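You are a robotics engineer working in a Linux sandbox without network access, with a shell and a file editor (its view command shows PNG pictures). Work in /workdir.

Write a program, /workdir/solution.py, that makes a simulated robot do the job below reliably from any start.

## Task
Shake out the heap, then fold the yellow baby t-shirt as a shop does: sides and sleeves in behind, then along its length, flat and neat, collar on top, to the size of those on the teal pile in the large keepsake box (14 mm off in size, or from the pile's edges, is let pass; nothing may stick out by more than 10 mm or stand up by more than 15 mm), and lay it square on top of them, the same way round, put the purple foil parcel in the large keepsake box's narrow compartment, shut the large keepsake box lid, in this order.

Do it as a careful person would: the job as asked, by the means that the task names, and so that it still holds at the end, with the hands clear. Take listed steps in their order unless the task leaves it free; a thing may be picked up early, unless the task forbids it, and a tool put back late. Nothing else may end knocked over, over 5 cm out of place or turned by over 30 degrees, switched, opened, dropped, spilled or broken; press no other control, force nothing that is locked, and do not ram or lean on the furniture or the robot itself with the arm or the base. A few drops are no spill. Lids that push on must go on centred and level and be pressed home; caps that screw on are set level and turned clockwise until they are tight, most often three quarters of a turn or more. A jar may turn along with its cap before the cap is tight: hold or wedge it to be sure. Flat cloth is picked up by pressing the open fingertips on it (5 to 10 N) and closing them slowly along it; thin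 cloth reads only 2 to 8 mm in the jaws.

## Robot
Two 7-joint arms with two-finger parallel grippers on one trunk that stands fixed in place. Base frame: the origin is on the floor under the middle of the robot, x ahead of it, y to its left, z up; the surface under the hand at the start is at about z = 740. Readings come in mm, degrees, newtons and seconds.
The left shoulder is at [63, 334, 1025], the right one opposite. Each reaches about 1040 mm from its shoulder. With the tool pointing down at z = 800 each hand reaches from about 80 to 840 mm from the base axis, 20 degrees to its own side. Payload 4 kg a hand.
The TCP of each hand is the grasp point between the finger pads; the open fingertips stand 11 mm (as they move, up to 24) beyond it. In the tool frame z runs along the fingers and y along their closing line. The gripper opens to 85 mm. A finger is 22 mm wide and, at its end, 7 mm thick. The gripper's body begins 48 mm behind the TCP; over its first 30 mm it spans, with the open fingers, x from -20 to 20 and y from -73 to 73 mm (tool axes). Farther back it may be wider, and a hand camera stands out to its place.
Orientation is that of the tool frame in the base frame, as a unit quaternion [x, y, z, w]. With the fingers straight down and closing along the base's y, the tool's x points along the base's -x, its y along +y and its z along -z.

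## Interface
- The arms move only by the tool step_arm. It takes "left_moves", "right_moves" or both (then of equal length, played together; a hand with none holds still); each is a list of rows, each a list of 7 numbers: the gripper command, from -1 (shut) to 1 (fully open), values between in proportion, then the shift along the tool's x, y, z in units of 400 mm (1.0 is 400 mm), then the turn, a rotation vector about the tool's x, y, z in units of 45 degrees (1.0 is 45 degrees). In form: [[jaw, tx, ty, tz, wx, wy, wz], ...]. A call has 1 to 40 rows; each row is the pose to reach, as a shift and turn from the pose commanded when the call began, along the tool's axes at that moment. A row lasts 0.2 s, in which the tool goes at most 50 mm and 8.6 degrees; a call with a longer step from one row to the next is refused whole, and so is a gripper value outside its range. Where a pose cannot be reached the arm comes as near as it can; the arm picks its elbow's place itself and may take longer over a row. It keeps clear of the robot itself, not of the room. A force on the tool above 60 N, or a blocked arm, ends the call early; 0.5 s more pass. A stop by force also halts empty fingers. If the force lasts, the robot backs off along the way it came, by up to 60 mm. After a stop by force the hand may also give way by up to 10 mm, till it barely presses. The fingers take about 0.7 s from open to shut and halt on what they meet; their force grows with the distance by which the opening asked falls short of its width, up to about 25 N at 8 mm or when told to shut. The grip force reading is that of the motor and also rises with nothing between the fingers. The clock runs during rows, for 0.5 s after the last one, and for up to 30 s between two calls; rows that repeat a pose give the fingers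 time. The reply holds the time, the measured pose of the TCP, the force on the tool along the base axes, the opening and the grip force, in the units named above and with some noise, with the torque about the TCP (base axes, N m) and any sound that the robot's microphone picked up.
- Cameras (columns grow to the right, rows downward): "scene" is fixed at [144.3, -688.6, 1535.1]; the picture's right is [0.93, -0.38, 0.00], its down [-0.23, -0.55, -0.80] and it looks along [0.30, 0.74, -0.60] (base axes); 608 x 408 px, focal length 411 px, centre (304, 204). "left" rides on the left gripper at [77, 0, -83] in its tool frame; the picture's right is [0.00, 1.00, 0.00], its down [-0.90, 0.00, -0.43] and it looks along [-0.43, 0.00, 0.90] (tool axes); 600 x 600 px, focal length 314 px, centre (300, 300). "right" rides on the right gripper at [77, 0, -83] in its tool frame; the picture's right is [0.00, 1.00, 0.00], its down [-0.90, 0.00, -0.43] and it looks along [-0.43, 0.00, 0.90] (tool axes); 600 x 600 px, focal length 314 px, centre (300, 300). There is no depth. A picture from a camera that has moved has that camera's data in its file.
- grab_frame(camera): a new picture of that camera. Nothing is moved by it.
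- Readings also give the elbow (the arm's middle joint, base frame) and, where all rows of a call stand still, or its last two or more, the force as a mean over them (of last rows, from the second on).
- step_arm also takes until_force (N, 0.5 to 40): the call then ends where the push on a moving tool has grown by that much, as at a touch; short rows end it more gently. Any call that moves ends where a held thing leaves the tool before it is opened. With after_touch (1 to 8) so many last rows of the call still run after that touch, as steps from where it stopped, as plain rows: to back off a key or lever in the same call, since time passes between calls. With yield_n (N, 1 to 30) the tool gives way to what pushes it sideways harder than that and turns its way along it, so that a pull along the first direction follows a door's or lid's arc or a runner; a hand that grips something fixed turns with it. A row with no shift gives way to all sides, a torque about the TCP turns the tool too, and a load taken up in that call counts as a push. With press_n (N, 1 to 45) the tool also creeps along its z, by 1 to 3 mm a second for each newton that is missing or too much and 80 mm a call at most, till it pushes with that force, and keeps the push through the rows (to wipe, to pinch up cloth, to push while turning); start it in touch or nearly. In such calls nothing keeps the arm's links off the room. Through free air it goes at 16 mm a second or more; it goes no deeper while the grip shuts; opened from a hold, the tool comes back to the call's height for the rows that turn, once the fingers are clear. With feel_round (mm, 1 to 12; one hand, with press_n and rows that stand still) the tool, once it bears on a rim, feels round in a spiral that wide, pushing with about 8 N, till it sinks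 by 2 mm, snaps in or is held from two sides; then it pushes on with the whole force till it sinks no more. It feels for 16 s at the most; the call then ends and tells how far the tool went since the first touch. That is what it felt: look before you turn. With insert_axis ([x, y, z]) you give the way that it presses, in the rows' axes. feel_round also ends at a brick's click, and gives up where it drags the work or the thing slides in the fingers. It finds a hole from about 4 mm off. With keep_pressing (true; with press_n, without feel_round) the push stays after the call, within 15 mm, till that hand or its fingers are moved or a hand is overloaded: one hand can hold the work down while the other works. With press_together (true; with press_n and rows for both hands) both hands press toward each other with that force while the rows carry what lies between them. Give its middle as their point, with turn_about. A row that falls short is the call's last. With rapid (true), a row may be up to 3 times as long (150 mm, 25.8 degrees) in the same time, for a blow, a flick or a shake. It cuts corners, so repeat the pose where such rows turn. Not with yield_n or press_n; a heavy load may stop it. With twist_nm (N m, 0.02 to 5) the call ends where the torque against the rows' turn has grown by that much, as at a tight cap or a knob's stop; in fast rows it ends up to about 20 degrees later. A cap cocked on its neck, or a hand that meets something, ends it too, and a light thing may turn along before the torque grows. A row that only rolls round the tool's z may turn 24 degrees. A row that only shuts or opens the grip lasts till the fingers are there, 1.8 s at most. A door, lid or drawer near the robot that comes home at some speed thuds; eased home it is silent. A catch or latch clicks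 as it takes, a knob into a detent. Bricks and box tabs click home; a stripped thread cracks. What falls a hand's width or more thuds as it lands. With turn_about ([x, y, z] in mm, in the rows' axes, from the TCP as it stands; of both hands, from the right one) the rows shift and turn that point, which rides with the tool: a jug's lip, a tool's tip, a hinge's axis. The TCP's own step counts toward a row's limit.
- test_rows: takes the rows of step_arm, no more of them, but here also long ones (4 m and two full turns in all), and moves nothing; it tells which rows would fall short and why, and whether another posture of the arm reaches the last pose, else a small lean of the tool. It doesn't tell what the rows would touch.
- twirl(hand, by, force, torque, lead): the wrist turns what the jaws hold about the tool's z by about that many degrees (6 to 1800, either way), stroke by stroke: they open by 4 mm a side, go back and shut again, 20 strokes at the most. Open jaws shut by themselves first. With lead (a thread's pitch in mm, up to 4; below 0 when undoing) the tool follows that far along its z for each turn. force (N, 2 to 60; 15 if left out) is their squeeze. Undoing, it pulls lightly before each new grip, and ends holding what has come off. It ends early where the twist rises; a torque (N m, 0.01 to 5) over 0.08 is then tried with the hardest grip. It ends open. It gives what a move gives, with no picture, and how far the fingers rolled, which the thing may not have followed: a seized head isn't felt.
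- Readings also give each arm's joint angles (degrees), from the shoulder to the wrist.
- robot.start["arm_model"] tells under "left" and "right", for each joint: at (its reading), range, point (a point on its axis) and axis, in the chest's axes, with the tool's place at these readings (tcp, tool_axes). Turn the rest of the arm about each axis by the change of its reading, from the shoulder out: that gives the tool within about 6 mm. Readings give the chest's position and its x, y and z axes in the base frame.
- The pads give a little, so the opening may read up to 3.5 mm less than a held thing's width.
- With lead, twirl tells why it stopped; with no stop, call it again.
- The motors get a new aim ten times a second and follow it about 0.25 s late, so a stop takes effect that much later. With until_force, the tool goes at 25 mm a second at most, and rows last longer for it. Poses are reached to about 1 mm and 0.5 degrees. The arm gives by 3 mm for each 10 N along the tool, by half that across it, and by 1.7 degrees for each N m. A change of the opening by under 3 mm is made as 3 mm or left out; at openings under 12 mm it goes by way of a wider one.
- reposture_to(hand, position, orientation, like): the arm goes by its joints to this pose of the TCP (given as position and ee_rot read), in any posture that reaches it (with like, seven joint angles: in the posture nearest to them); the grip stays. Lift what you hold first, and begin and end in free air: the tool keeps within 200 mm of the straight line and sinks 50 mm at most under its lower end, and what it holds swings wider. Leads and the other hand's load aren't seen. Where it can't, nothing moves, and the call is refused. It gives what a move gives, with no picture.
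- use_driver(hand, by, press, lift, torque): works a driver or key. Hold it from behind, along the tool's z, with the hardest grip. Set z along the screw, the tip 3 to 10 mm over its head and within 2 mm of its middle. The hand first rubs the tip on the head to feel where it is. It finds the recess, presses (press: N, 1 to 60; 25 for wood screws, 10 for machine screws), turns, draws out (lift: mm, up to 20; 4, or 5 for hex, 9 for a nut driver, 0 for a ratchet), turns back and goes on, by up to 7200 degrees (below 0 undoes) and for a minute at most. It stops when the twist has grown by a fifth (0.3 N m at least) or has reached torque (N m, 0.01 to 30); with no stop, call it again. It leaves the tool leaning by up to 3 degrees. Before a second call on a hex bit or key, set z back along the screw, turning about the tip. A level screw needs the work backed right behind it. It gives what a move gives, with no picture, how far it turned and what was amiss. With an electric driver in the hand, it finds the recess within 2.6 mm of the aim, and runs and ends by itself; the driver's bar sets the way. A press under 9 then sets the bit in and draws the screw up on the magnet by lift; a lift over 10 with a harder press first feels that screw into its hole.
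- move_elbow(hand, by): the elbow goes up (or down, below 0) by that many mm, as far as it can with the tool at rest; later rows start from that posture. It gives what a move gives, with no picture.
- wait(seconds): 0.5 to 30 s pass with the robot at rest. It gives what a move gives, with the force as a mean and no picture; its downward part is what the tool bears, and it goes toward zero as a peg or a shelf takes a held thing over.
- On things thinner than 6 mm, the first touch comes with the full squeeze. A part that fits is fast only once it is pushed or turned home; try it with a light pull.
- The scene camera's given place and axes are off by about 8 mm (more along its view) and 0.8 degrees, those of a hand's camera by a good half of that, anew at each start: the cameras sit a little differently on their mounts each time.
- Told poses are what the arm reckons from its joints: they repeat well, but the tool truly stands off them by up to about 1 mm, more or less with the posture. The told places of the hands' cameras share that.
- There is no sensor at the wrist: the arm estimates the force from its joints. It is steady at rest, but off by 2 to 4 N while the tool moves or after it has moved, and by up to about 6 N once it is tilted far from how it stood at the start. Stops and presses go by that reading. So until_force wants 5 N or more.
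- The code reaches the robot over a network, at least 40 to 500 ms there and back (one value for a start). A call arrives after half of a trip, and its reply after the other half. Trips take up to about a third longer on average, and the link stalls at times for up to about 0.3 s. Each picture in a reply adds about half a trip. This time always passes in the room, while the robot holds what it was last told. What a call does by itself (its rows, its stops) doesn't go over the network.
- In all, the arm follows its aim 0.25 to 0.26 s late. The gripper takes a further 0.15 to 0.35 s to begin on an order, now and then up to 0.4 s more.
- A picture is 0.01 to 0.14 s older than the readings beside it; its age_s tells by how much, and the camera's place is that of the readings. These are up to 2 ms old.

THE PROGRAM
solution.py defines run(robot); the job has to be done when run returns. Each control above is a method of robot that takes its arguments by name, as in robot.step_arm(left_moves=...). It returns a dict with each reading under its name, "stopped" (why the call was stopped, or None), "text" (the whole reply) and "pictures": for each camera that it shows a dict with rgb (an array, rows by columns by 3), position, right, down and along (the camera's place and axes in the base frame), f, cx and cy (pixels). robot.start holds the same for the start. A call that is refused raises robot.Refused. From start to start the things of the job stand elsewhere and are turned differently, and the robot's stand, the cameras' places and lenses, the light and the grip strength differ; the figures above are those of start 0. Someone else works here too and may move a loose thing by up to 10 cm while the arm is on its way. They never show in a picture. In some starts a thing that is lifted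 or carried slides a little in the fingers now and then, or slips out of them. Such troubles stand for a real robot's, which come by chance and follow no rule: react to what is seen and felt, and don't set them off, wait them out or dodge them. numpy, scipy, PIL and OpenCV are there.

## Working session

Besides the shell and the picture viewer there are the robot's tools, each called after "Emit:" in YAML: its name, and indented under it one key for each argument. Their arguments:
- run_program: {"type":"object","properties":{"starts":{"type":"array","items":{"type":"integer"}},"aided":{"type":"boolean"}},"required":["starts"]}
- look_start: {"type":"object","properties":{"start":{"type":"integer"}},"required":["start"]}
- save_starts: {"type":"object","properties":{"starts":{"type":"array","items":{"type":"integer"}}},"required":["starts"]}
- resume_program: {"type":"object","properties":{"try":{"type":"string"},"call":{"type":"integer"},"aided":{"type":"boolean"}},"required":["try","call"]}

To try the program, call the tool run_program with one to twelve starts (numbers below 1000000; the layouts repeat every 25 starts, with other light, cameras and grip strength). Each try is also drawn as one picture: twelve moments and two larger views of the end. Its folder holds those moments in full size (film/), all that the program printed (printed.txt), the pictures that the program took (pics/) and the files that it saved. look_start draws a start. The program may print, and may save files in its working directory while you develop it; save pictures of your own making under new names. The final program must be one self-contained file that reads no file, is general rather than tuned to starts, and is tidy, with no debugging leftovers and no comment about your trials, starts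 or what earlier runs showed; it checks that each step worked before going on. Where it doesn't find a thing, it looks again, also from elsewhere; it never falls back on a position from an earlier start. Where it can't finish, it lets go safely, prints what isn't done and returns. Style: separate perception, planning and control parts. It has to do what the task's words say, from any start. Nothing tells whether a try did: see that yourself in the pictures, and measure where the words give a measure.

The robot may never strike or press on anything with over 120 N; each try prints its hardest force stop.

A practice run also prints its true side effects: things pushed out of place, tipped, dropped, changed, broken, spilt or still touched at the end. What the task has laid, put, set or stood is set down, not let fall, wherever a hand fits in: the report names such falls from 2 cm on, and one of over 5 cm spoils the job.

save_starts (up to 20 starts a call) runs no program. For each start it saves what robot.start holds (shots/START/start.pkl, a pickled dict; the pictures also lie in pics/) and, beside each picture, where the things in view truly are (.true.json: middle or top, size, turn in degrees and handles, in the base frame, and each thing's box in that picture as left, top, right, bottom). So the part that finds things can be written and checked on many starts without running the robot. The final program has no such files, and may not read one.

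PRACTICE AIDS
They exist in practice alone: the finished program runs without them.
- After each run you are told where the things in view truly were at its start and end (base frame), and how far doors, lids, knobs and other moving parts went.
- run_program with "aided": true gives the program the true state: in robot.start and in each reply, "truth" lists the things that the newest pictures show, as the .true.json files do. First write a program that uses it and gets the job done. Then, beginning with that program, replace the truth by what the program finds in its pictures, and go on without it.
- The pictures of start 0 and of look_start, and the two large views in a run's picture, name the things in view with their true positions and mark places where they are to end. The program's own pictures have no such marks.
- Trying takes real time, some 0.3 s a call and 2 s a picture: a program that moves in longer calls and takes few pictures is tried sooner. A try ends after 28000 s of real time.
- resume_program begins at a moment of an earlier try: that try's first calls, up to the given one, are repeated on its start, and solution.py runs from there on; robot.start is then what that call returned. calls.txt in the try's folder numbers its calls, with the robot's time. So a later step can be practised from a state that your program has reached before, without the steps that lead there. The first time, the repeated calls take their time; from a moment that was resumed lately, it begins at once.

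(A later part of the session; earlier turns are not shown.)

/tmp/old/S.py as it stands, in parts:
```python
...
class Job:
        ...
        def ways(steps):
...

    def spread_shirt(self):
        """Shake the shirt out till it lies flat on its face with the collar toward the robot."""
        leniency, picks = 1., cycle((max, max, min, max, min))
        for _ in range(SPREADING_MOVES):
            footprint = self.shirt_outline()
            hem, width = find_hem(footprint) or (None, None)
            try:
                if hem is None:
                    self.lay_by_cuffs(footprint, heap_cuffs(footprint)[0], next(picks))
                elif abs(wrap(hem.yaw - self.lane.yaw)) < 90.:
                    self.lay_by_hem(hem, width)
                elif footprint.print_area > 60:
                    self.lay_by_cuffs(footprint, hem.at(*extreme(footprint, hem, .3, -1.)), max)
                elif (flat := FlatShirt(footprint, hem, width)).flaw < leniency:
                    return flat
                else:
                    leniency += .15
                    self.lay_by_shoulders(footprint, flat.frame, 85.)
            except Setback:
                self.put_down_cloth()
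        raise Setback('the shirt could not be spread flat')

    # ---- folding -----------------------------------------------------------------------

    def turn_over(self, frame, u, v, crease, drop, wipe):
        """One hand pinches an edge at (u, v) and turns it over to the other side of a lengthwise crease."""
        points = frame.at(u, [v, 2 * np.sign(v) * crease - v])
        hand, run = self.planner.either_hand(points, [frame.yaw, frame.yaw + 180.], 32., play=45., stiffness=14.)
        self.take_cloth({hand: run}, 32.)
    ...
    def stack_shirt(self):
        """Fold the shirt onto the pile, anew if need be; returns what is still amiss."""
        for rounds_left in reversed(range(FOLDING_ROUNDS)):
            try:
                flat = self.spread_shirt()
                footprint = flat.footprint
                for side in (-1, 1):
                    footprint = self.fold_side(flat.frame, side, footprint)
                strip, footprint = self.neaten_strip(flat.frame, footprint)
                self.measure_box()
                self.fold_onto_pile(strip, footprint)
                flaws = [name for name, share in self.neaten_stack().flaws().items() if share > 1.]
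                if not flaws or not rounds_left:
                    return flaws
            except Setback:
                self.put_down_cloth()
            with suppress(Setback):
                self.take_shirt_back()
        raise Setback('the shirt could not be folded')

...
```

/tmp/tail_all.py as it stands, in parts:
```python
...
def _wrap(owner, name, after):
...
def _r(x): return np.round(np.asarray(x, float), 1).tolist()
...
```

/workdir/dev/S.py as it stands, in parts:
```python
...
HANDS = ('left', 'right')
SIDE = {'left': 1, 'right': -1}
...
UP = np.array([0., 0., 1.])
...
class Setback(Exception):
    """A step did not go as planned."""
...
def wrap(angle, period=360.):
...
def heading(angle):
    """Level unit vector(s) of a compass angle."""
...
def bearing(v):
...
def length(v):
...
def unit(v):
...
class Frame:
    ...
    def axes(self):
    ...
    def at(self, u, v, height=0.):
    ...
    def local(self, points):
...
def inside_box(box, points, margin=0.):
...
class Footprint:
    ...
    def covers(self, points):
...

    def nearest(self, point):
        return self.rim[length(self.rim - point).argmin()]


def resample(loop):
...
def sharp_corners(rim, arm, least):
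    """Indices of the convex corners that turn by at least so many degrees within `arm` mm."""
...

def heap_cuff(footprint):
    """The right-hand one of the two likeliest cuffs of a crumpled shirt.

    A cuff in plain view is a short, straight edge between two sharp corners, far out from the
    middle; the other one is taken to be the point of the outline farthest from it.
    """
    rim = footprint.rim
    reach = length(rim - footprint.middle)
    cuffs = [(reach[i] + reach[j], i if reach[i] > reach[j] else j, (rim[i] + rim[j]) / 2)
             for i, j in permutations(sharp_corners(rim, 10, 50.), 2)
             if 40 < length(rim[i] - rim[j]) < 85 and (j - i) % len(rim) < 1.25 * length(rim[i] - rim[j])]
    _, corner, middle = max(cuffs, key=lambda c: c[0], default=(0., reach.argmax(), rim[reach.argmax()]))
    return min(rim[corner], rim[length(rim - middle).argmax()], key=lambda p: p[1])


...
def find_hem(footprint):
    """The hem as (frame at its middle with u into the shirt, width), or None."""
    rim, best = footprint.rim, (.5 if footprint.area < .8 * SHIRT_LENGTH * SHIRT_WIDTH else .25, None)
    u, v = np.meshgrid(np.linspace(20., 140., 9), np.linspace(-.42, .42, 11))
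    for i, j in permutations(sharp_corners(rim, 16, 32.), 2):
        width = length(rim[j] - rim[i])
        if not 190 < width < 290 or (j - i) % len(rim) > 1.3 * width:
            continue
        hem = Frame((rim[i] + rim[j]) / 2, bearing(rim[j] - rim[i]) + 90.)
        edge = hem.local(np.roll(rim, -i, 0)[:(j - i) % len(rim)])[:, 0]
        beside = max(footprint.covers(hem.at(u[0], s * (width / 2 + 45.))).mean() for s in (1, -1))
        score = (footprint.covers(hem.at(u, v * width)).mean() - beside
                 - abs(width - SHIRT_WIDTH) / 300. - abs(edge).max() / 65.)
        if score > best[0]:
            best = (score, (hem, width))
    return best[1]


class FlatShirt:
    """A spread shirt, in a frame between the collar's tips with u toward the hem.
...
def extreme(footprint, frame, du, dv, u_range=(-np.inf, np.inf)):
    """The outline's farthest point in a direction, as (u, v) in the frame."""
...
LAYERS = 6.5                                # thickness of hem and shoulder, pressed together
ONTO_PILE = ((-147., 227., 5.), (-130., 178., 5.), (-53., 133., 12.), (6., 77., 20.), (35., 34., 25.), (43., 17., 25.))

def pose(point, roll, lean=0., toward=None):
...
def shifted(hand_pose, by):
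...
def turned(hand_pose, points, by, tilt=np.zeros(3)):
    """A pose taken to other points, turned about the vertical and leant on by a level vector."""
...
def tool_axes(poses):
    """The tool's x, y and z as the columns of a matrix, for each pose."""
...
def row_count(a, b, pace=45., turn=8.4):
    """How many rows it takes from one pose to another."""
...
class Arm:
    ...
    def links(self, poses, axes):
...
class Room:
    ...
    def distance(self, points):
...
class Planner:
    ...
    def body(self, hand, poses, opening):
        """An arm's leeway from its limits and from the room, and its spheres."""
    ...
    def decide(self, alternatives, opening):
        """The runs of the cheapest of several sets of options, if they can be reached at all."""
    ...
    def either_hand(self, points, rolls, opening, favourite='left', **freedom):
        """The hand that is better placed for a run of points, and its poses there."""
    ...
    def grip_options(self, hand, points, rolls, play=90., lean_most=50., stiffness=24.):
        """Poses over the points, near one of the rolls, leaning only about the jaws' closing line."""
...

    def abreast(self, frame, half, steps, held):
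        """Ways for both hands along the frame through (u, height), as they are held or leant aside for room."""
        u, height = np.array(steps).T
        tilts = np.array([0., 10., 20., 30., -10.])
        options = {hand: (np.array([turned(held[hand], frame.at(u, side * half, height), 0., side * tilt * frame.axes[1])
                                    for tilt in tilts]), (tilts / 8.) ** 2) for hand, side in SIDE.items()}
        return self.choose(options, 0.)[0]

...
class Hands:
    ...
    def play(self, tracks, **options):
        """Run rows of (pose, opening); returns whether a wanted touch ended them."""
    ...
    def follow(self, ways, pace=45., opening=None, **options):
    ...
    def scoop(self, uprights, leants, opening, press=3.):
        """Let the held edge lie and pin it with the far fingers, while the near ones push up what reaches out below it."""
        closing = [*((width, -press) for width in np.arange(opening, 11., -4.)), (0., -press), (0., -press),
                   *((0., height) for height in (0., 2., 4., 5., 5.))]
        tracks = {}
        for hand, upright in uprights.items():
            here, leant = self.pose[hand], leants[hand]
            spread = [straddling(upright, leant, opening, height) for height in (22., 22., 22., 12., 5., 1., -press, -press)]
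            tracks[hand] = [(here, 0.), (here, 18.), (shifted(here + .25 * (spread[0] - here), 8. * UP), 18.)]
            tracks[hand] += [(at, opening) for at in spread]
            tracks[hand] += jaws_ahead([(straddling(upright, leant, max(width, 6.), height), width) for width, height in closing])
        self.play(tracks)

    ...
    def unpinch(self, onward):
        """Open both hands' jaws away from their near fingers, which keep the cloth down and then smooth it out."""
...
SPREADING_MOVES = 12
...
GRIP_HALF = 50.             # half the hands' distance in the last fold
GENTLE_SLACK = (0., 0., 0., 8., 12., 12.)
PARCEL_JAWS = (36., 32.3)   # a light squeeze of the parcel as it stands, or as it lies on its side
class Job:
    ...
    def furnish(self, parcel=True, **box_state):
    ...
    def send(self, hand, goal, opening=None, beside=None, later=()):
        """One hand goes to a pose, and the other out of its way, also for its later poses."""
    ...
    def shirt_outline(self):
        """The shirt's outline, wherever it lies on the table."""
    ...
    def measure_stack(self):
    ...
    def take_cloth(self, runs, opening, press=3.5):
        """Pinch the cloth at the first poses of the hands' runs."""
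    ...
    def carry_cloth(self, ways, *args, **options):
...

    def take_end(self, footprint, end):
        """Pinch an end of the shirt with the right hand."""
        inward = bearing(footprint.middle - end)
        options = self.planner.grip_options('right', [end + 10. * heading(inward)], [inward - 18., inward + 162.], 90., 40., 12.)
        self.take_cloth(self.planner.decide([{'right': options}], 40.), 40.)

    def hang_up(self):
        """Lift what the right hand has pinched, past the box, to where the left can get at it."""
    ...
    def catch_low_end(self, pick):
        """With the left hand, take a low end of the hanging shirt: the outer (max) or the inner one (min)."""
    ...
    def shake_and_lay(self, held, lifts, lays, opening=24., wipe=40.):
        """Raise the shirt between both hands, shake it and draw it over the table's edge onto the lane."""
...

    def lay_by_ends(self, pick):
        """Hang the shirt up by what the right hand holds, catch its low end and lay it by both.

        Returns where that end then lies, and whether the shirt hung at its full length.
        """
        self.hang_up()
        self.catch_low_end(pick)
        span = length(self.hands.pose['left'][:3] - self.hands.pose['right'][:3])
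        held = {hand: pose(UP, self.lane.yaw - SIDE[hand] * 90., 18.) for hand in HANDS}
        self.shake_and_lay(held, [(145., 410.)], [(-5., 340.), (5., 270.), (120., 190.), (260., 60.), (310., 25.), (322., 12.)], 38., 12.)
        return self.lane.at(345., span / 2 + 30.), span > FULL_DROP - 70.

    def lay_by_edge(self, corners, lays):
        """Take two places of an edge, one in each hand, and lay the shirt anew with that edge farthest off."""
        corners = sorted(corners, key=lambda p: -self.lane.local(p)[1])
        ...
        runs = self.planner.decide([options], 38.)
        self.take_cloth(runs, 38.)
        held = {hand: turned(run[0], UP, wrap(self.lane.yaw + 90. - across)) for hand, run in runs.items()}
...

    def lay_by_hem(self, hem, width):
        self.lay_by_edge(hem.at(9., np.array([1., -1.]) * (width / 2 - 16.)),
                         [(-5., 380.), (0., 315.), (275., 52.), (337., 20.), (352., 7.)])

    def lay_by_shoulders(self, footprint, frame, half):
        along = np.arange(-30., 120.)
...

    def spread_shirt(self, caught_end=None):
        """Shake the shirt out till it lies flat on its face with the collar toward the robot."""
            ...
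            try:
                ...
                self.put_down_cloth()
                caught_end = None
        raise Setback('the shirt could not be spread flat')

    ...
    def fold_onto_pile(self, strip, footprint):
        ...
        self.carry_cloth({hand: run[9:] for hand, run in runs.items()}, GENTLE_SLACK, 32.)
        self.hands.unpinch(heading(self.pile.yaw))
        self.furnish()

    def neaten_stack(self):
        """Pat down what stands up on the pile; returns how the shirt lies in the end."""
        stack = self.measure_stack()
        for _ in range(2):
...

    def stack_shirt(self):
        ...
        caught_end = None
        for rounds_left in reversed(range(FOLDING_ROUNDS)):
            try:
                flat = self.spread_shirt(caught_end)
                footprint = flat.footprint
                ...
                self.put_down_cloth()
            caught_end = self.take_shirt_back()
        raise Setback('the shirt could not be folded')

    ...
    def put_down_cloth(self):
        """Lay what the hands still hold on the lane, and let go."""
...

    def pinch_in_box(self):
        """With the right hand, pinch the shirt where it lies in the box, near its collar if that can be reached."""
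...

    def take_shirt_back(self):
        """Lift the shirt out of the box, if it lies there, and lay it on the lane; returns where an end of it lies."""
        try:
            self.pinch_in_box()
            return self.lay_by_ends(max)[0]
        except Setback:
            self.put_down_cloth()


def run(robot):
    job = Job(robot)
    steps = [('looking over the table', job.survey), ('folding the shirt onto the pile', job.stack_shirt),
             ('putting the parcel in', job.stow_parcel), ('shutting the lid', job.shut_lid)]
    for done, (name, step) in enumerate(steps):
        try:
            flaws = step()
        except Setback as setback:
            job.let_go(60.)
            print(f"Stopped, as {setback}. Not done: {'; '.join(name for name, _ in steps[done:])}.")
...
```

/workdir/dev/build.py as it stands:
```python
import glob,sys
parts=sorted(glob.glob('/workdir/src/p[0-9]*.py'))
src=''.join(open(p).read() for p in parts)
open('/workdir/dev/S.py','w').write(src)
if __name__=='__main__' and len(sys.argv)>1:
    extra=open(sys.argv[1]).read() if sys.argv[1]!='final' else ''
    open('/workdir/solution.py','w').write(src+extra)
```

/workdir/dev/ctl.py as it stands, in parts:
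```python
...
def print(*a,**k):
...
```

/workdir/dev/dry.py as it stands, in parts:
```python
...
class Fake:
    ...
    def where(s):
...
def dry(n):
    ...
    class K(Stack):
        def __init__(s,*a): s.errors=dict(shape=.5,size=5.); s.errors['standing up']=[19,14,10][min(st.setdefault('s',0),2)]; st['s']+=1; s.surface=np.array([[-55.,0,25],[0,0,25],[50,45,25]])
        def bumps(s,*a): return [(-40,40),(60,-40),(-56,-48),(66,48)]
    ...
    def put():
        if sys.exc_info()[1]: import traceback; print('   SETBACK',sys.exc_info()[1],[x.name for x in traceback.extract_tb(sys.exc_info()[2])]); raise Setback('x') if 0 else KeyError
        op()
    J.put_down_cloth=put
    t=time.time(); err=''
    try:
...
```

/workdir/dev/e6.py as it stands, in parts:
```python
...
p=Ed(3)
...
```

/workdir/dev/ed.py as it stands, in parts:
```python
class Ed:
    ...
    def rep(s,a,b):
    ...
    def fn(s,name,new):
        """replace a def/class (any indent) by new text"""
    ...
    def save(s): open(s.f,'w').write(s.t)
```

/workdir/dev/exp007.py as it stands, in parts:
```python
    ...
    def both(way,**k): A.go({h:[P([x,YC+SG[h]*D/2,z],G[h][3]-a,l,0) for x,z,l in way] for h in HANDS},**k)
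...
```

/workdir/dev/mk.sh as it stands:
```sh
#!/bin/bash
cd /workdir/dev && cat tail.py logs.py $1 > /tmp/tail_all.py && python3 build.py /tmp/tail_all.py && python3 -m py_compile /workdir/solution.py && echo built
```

View /workdir/view/a.png

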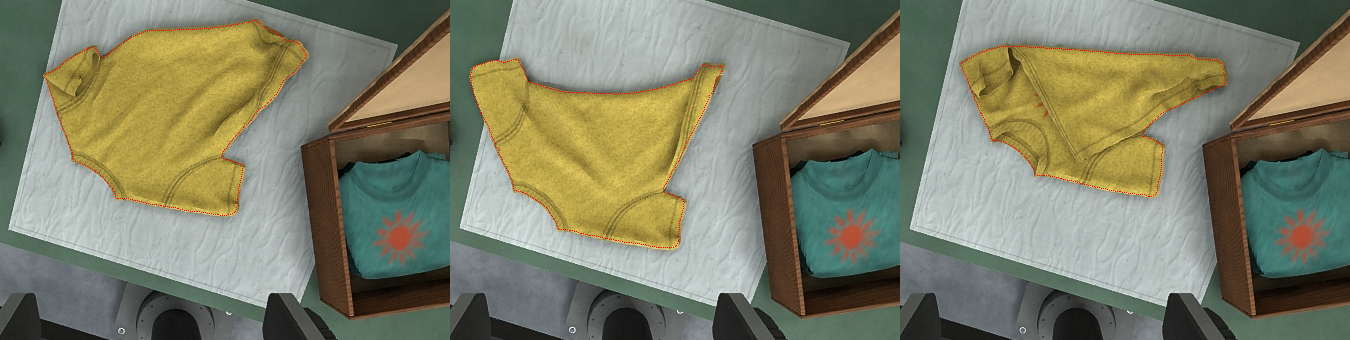

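```bash
cd /workdir/dev; cp -r ../src src_034; python3 - <<'E'
from ed import Ed
e=Ed(1)
e.fn('heap_cuff','''def cuff_edges(rim, arm):
    """Index pairs of the sharp corners that a short, straight edge joins, as at a cuff in plain view."""
    return [(i, j) for i, j in permutations(sharp_corners(rim, arm, 50.), 2)
            if 40 < length(rim[i] - rim[j]) < 85 and (j - i) % len(rim) < 1.25 * length(rim[i] - rim[j])]


def heap_cuff(footprint):
    """The right-hand cuff of a crumpled shirt: the one that shows farthest out, or the point farthest from that."""
    rim = footprint.rim
    reach = length(rim - footprint.middle)
    cuffs = [(reach[i] + reach[j], i if reach[i] > reach[j] else j, (rim[i] + rim[j]) / 2) for i, j in cuff_edges(rim, 10)]
    _, corner, middle = max(cuffs, key=lambda c: c[0], default=(0., reach.argmax(), rim[reach.argmax()]))
    return min(rim[corner], rim[length(rim - middle).argmax()], key=lambda p: p[1])


def spread_cuffs(footprint, lane):
    """Both cuffs of a shirt that was laid by one of them and a corner of its hem, or None."""
    rim = footprint.rim
    middles = [(rim[i] + rim[j]) / 2 for i, j in cuff_edges(rim, 14) if length(rim[i] - rim[j]) > 58]
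    for free in sorted(middles, key=lambda middle: lane.local(middle)[0]):
        span = rim[length(rim - free).argmax()] - free
        if length(span) > 335. and span @ lane.axes[0] > 70.:
            return free + 12. * unit(span), free + span - 14. * unit(span)
''')
e.rep("footprint.covers(hem.at(u[0], s * (width / 2 + 45.)))","footprint.covers(hem.at(u[0, :6], s * (width / 2 + 45.)))")
e.rep('''
    def nearest(self, point):
        return self.rim[length(self.rim - point).argmin()]
''','')
e.save()

e=Ed(2)
e.rep("ONTO_PILE = ((-147., 227., 5.), (-130., 178., 5.), (-53., 133., 12.), (6., 77., 20.), (35., 34., 25.), (43., 17., 25.))",
"""# (u, height, lean) from the pile's middle: the folded end trails over the box's rim, so that it is laid taut
ONTO_PILE = ((-160., 205., -4.), (-165., 148., -10.), (-115., 128., -2.), (-50., 108., 10.),
             (5., 70., 20.), (35., 34., 25.), (43., 17., 25.))""")
e.rep('''    def abreast(self''','''    def edge_grips(self, ends, turn, onward):
        """Grips for both hands that close across an edge, and leave the wrists room to turn it on the way to a point."""
        across, options = bearing(ends[0] - ends[1]), {}
        for hand, end in zip(HANDS, ends):
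            runs, costs = self.grip_options(hand, [end], [across + 180. * (hand == 'left'), across + 180. * (hand == 'right')])
            wound = abs(runs[:, 0, 3] + turn - bearing(onward - self.arms[hand].shoulder))
            options[hand] = runs, costs + (np.maximum(wound - 145., 0.) / 6.) ** 2
        return self.decide([options], 38.)

    def abreast(self''')
e.save()

e=Ed(3)
e.fn('tracks','''    def paced(self, tracks, pace=48.):
        """Rows of (pose, opening), with more put in where a step is too long; the hands pass the given ones together."""
        tracks = {hand: [(self.pose[hand], None), *rows] for hand, rows in tracks.items()}
        paced = {hand: [] for hand in tracks}
        for k in range(min(map(len, tracks.values())) - 1):
            count = max(row_count(rows[k][0], rows[k + 1][0], pace) for rows in tracks.values())
            for hand, rows in tracks.items():
                (a, _), (b, opening) = rows[k:k + 2]
                paced[hand] += [(a + (b - a) * (i + 1) / count, opening) for i in range(count)]
        return paced

    def tracks(self, ways, pace=45., opening=None):
        return self.paced({hand: [(at, self.opening[hand] if opening is None else opening) for at in way]
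                           for hand, way in ways.items()}, pace)
''')
e.rep("""for width, height in closing])
        self.play(tracks)""","""for width, height in closing])
        self.play(self.paced(tracks))""")
e.save()

e=Ed(4)
e.rep("""GENTLE_SLACK =""","""ALOFT = (145., 390.)        # (u, height) over the lane at which the shirt is shaken, and from there laid by...
BY_ENDS = ((-5., 340.), (5., 270.), (120., 190.), (260., 60.), (310., 25.), (322., 12.))
BY_HEM = ((-5., 380.), (0., 315.), (275., 52.), (337., 20.), (352., 7.))
BY_SHOULDERS = ((0., 375.), (8., 300.), (130., 215.), (300., 70.), (370., 22.), (385., 8.))
GENTLE_SLACK =""")
e.fn('take_end','''    def take_end(self, footprint, ends):
        """With the right hand, pinch the first of these ends of the shirt, or another where that is out of reach."""
        alternatives = []
        for rank, end in enumerate(ends):
            inward = bearing(footprint.middle - end)
            runs, costs = self.planner.grip_options('right', [end + 10. * heading(inward)], [inward - 18., inward + 162.], 90., 40., 12.)
            alternatives.append({'right': (runs, costs + 55. * (rank > 0))})
        self.take_cloth(self.planner.decide(alternatives, 40.), 40.)

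    def take_edge(self, ends, press=3.5):
        """Pinch two places of an edge, one in each hand; returns the hands' poses as turned square to the lane."""
        ends = sorted(ends, key=lambda end: -self.lane.local(end)[1])
        turn = wrap(self.lane.yaw + 90. - bearing(ends[0] - ends[1]))
        runs = self.planner.edge_grips(ends, turn, self.lane.at(ALOFT[0], 0.))
        self.take_cloth(runs, 38., press)
        return {hand: turned(run[0], UP, turn) for hand, run in runs.items()}
''')
e.fn('lay_by_ends','''    def lay_by_ends(self, footprint, ends, pick):
        """Hang the shirt up by one end, catch its low end and lay it by both."""
        self.take_end(footprint, ends)
        self.hang_up()
        self.catch_low_end(pick)
        held = {hand: pose(UP, self.lane.yaw - SIDE[hand] * 90., 18.) for hand in HANDS}
        self.shake_and_lay(held, [(ALOFT[0], ALOFT[1] + 20.)], BY_ENDS, 38., 12.)
''')
e.fn('lay_by_edge','''    def lay_by_edge(self, ends, lays):
        """Lay the shirt anew by two places of an edge, which comes to lie farthest off."""
        self.shake_and_lay(self.take_edge(ends), [(np.mean(self.lane.local(ends)[:, 0]) / 2 + 80., 160.), ALOFT], lays)
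''')
e.fn('lay_by_hem','''    def lay_by_hem(self, hem, width):
        self.lay_by_edge(hem.at(9., np.array([1., -1.]) * (width / 2 - 16.)), BY_HEM)
''')
e.fn('lay_by_shoulders','''    def lay_by_shoulders(self, flat):
        along = np.arange(-30., 120.)
        self.lay_by_edge([flat.frame.at(along[flat.footprint.covers(flat.frame.at(along, v)).argmax()] + 12., v)
                          for v in (85., -85.)], BY_SHOULDERS)
''')
e.fn('spread_shirt','''    def spread_shirt(self):
        """Shake the shirt out till it lies flat on its face with the collar toward the robot."""
        leniency, hangings, went_wrong = 1., 0, False
        for _ in range(SPREADING_MOVES):
            footprint = self.shirt_outline()
            hem, width = not went_wrong and find_hem(footprint) or (None, None)
            try:
                if hem and abs(wrap(hem.yaw - self.lane.yaw)) < 90.:
                    self.lay_by_hem(hem, width)
                elif hem and footprint.print_area > 60:
                    self.lay_by_ends(footprint, [hem.at(*extreme(footprint, hem, .3, -1.))], max)
                elif hem and (flat := FlatShirt(footprint, hem, width)).flaw < 3.:
                    if flat.flaw < leniency:
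                        return flat
                    leniency += .15
                    self.lay_by_shoulders(flat)
                elif not went_wrong and (cuffs := spread_cuffs(footprint, self.lane)):
                    self.lay_by_edge(cuffs, BY_ENDS)
                else:
                    ends = [heap_cuff(footprint), *(self.lane.at(*extreme(footprint, self.lane, *way)) for way in ((.5, 1.), (-1., 0.)))]
                    hangings += 1
                    self.lay_by_ends(footprint, np.roll(ends, 1 - hangings, 0), max if hangings % 4 else min)
                went_wrong = False
            except Setback:
                self.put_down_cloth()
                went_wrong = True
        raise Setback('the shirt could not be spread flat')
''')
e.rep("""        caught_end = None
        for rounds_left""","""        for rounds_left""")
e.rep("self.spread_shirt(caught_end)","self.spread_shirt()")
e.rep("caught_end = self.take_shirt_back()","self.take_shirt_back()")
e.rep('''    def neaten_stack(self):
        """Pat down what stands up on the pile; returns how the shirt lies in the end."""
''','''    def smooth_collar(self):
        """Stroke over the collar, toward the hinge, and so lay down what of it stands."""
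        hand, run = self.planner.either_hand(self.pile.at([38., 46., 84.], 0., [34., 20., 16.]), [self.pile.yaw, self.pile.yaw + 180.],
                                             46., 'right', play=30., lean_most=35.)
        self.send(hand, shifted(run[0], 50. * UP), 46., later=run)
        self.hands.follow({hand: [*run, shifted(run[-1], (-10., 0., 60.) @ self.pile.axes)]}, 12.)

    def neaten_stack(self):
        """Pat down what stands up on the pile; returns how the shirt lies in the end."""
''')
e.rep("""        self.hands.unpinch(heading(self.pile.yaw))
""","""        self.hands.unpinch(heading(self.pile.yaw))
        with suppress(Setback):
            self.smooth_collar()
""")
e.fn('pinch_in_box','''    def shoulders_in_box(self):
        """Two places on the shirt in the box that the hands can get at, as near its shoulders as may be."""
        stack = self.measure_stack()
        self.furnish(hollow=True)
        points = self.pile.at(*stack.surface[:, :2].T, np.maximum(stack.surface[:, 2] - 5., 0.))
        points = points[inside_box(self.box, points, -30.) & (self.planner.room.distance(points * [1, 1, 0] + self.pile.origin * UP) > 36.)]
        if not len(points):
            raise Setback('the shirt cannot be reached in the box')
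        return [points[length((points - self.pile.at(stack.bounds[1, 0] - 38., v))[:, :2]).argmin()] for v in (50., -50.)]
''')
e.fn('take_shirt_back','''    def take_shirt_back(self):
        """Lift the shirt out of the box, if it lies there, and lay it on the lane."""
        for press in (3.5, 7.):
            try:
                ends, held = self.shoulders_in_box(), None
                if length(ends[0] - ends[1]) > 85. and press < 7.:
                    held = self.take_edge(ends)
                else:
                    options = self.planner.grip_options('right', ends[:1], [self.pile.yaw], lean_most=30., stiffness=60.)
                    self.take_cloth(self.planner.decide([{'right': options}], 40.), 40., press)
                self.carry_cloth({hand: [shifted(self.hands.pose[hand], (-60., 0., 170.) @ self.pile.axes)] for hand in held or ['right']})
                self.furnish()
                if held:
                    return self.shake_and_lay(held, [ALOFT], BY_SHOULDERS)
            except Setback:
                pass
            self.put_down_cloth()
''')
e.save()
E
python3 build.py; sed -n '/def take_shirt_back/,/^def run/p' S.py | head -30; cat ed.py
```

```text
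    def take_shirt_back(self):
        """Lift the shirt out of the box, if it lies there, and lay it on the lane."""
        for press in (3.5, 7.):
            try:
                ends, held = self.shoulders_in_box(), None
                if length(ends[0] - ends[1]) > 85. and press < 7.:
                    held = self.take_edge(ends)
                else:
                    options = self.planner.grip_options('right', ends[:1], [self.pile.yaw], lean_most=30., stiffness=60.)
                    self.take_cloth(self.planner.decide([{'right': options}], 40.), 40., press)
                self.carry_cloth({hand: [shifted(self.hands.pose[hand], (-60., 0., 170.) @ self.pile.axes)] for hand in held or ['right']})
                self.furnish()
                if held:
                    return self.shake_and_lay(held, [ALOFT], BY_SHOULDERS)
            except Setback:
                pass
            self.put_down_cloth()


def run(robot):
class Ed:
    def __init__(s,k):
        import glob; s.f=glob.glob(f'/workdir/src/p{k}_*.py')[0]; s.t=open(s.f).read()
    def rep(s,a,b):
        assert s.t.count(a)==1,(s.t.count(a),a[:70]); s.t=s.t.replace(a,b); return s
    def fn(s,name,new):
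        """replace a def/class (any indent) by new text"""
        import re
        m=re.search(r'^( *)(def|class) '+name+r'\b',s.t,re.M); ind=m[1]
        e=re.search(r'\n\n+(?= {0,%d}\S)'%len(ind),s.t[m.start():]); end=m.start()+e.start() if e else len(s.t)-1
        new=new.strip('\n')
        if not new: s.t=s.t[:m.start()]+s.t[m.start()+e.end():] if e else s.t[:m.start()].rstrip()+'\n'
        else: s.t=s.t[:m.start()]+new+s.t[end:]
        return s
    def save(s): open(s.f,'w').write(s.t)
```

```bash
cd /workdir/dev; python3 - <<'E'
from ed import Ed
e=Ed(4)
e.fn('shoulders_in_box','''    def shoulders_in_box(self):
        """Two places on the shirt in the box that the hands can get at, as near its shoulders as may be; or None."""
        with suppress(Setback):
            stack = self.measure_stack()
            self.furnish(hollow=True)
            u, v, height = stack.surface.T
            points = self.pile.at(u, v, np.maximum(height - 5., 0.))
            points = points[inside_box(self.box, points, -30.) & (self.planner.room.distance(self.pile.at(u, v)) > 36.)]
            if len(points):
                return [points[length((points - self.pile.at(stack.bounds[1, 0] - 38., side * GRIP_HALF))[:, :2]).argmin()]
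                        for side in (1, -1)]

    def lift_from_box(self, hands):
        self.carry_cloth({hand: [shifted(self.hands.pose[hand], (-60., 0., 170.) @ self.pile.axes)] for hand in hands})
        self.furnish()
''')
e.fn('take_shirt_back','''    def take_shirt_back(self):
        """Lift the shirt out of the box, if it lies there, and lay it on the lane: by its shoulders, or else anyhow."""
        for two_handed in (True, False):
            if not (ends := self.shoulders_in_box()):
                break
            with suppress(Setback):
                if two_handed:
                    held = self.take_edge(ends)
                    self.lift_from_box(HANDS)
                    self.shake_and_lay(held, [ALOFT], BY_SHOULDERS)
                    break
                options = self.planner.grip_options('right', ends[:1], [self.pile.yaw], lean_most=30., stiffness=60.)
                self.take_cloth(self.planner.decide([{'right': options}], 40.), 40., 7.)
                self.lift_from_box(['right'])
            self.put_down_cloth()
        self.furnish()
''')
e.rep("def take_edge(self, ends, press=3.5):","def take_edge(self, ends):").rep("self.take_cloth(runs, 38., press)","self.take_cloth(runs, 38.)")
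e.save()
t=open('dry.py').read()
t=t.replace("s.surface=np.array([[-55.,0,25],[0,0,25],[50,45,25]])","s.surface=np.array([[-55.,0,25],[0,0,25],[52,50,18],[52,-50,18]]); s.bounds=np.array([[-85.,-80],[90,80]])")
t=t.replace("if sys.exc_info()[1]: import traceback;","if not sys.exc_info()[1]: print('   PUT DOWN',R.where())\n        if sys.exc_info()[1]: import traceback;")
t=t.replace("    t=time.time(); err=''","""    osc=J.smooth_collar
    def sc():
        try: osc()
        except Setback as e: print('   collar:',e)
    J.smooth_collar=sc
    t=time.time(); err=''""")
open('dry.py','w').write(t)
E
python3 build.py; (python3 dry.py stack_shirt,take_shirt_back 0 1 2 3 4 5 6 7 8 9 10 11 12 > /tmp/dryA.txt 2>&1 &) ; python3 dry.py stack_shirt,take_shirt_back 13 14 15 16 17 18 19 20 21 22 23 24 > /tmp/dryB.txt 2>&1; sleep 15; cat /tmp/dryA.txt /tmp/dryB.txt | cut -c1-220 | sed -e 's/lane.*calls/calls/'
```

```text
0 calls 123 t 381 cpu 9 drift 72 
1 calls 123 t 383 cpu 8 drift 73 
2 calls 123 t 385 cpu 8 drift 159 
3 calls 123 t 383 cpu 8 drift 223 
4 calls 123 t 384 cpu 9 drift 108 
5 calls 123 t 386 cpu 11 drift 106 
6 calls 123 t 381 cpu 8 drift 51 
7 calls 123 t 387 cpu 10 drift 107 
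8 calls 123 t 386 cpu 9 drift 83 
     74 turn_over<fold_side<stack_shirt {'gap': -1}
9 calls 123 t 383 cpu 8 drift 178 
10 calls 123 t 383 cpu 8 drift 173 
11 calls 123 t 378 cpu 8 drift 74 
12 calls 123 t 386 cpu 8 drift 46 
13 calls 123 t 382 cpu 8 drift 63 
14 calls 123 t 396 cpu 9 drift 213 
     60 take_cloth<turn_over<fold_side {'room': 6}
     95 carry_cloth<fold_onto_pile<stack_shirt {'trunk': ('left', np.float64(-56.0))}
     96 fold_onto_pile<stack_shirt {'trunk': ('left', np.float64(-56.0))}
15 calls 123 t 382 cpu 8 drift 175 
16 calls 123 t 383 cpu 9 drift 89 
17 calls 123 t 381 cpu 8 drift 203 
18 calls 123 t 382 cpu 8 drift 62 
     92 gather_shoulders<fold_onto_pile<stack_shirt {'reach': ('left', 9, array([326., 317., 760.]), array([  15.,   32.,    9.,  144.,   30.,   -1., -128.]))}
19 calls 123 t 388 cpu 10 drift 68 
20 calls 123 t 389 cpu 9 drift 41 
21 calls 123 t 384 cpu 8 drift 44 
22 calls 123 t 380 cpu 8 drift 99 
23 calls 123 t 382 cpu 9 drift 134 
24 calls 123 t 386 cpu 8 drift 60 
     92 gather_shoulders<fold_onto_pile<stack_shirt {'reach': ('left', 8, array([326., 310., 764.]), array([  16.,   31.,    9.,  144.,   33.,    0., -133.]))}
```

```bash
cd /workdir/dev; cat > t74.py <<'E'
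import dry,S,sys
from S import *
old=S.plan_last_fold
def new(planner,*a):
    r=old(planner,*a)
    for h in HANDS:
        ax=tool_axes(r[h]); e,w=planner.arms[h].links(r[h],ax); reach,clear,_=planner.body(h,r[h],34.)
        for i in range(6,len(r[h])): print(h,i,r[h][i],'elbow',e[i],'wrist',w[i],'reach %.0f clear %.0f'%(reach[i],clear[i]))
    return r
S.plan_last_fold=new
dry.STEPS=['survey','stack_shirt']; dry.dry(14)
E
python3 t74.py | cut -c1-200; python3 lg.py 034:4214 112 116 | cut -c1-330
```

```text
left 6 [ 347.  -54. 1010.  101.    3.  -14.] elbow [ 133.  255. 1432.] wrist [ 328.   29. 1332.] reach 50 clear 176
left 7 [ 278. -183.  999.  106.    0.  -22.] elbow [ 136.  201. 1417.] wrist [ 278.  -58. 1308.] reach 22 clear 182
left 8 [ 209. -313.  989.  111.  -12.  -34.] elbow [ 155.  135. 1384.] wrist [ 275. -127. 1258.] reach 33 clear 160
left 9 [ 204. -314.  932.  112.  -13.  -35.] elbow [ 164.  114. 1369.] wrist [ 273. -126. 1198.] reach 37 clear 105
left 10 [ 252. -301.  912.  113.   -1.  -30.] elbow [ 155.  111. 1370.] wrist [ 256. -134. 1201.] reach 14 clear 88
left 11 [ 315. -283.  892.  115.   15.  -23.] elbow [ 146.   94. 1361.] wrist [ 231. -154. 1188.] reach 14 clear 79
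left 12 [ 367. -268.  854.  116.   29.  -16.] elbow [ 143.   57. 1331.] wrist [ 210. -178. 1134.] reach 35 clear 52
left 13 [ 396. -259.  818.  117.   37.  -11.] elbow [ 141.   21. 1295.] wrist [ 195. -199. 1077.] reach 33 clear 30
left 14 [ 404. -257.  801.  118.   42.   -8.] elbow [ 136.    2. 1272.] wrist [ 184. -213. 1047.] reach 33 clear 19
right 6 [ 366. -152. 1010.  -78.    6.    1.] elbow [  83. -320. 1445.] wrist [ 333. -159. 1341.] reach 66 clear 108
right 7 [ 301. -280.  999.  -75.    5.   -1.] elbow [ -14. -353. 1438.] wrist [ 272. -277. 1332.] reach 67 clear 180
right 8 [ 236. -409.  989.  -72.   -6.   -6.] elbow [ -13. -315. 1438.] wrist [ 272. -375. 1319.] reach 72 clear 168
right 9 [ 232. -411.  932.  -73.  -13.   -8.] elbow [  58. -331. 1445.] wrist [ 305. -367. 1254.] reach 65 clear 110
right 10 [ 280. -397.  912.  -73.   -6.   -5.] elbow [  78. -334. 1445.] wrist [ 315. -367. 1242.] reach 58 clear 91
right 11 [ 342. -379.  892.  -73.    4.   -1.] elbow [  95. -336. 1444.] wrist [ 317. -370. 1224.] reach 47 clear 81
right 12 [ 395. -364.  854.  -73.   13.    2.] elbow [ 144. -344. 1438.] wrist [ 321. -373. 1179.] reach 32 clear 67
right 13 [ 424. -355.  818.  -73.   17.    3.] elbow [ 199. -353. 1423.] wrist [ 328. -373. 1137.] reach 21 clear 43
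right 14 [ 432. -353.  801.  -73.   16.    3.] elbow [ 225. -354. 1413.] wrist [ 341. -371. 1122.] reach 19 clear 39
14 lane [205.  -4. 740.] 8.0 boxleft -214 yaw 16 parcel [255. 249.] calls 113 t 369 cpu 9 drift 213 
     60 take_cloth<turn_over<fold_side {'room': 6}
     95 carry_cloth<fold_onto_pile<stack_shirt {'trunk': ('left', np.float64(-56.0))}
     96 fold_onto_pile<stack_shirt {'trunk': ('left', np.float64(-56.0))}
112 carry_cloth step 22 l[220 -310 1010 -77 6.3 -14] F[-2.3 -0.7 3] w5.9 el34 g9.5 r[247 -404 1010 -72 -0.7 18] F[-0.4 2.1 -0.5] w6.8 el16 g14
# pile_moved False
# pile_moved False
115 carry_cloth step 11 l[403 -256 801.9 -76 28 -8] F[-1.8 -1.3 4.9] w4.7 el7 g28 r[429 -351 801.5 -72 20 23] F[-1.4 1.6 1.5] w6.5 el5 g14
```

```bash
cd /workdir/dev; cat > v.py <<'E'
FOLDING_ROUNDS = 1
SPREADING_MOVES = 5
def _again(self):
    self.take_shirt_back()
    self.spread_shirt()
Job.again = _again
_wrap(None, 'spread_cuffs', lambda r, *a: r and _r(r))
_wrap(Job, 'take_edge', lambda r, s, ends: (_r(ends), {h: _r(r[h][3:]) for h in r}, [s.hands.width(h) for h in HANDS]))
_wrap(Job, 'smooth_collar', lambda r, *a: 'done')
def variant(job): return ['survey', 'stack_shirt', 'again']
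E
./mk.sh v.py; python3 -m pyflakes S.py 2>/dev/null | head
```

```text
built
```

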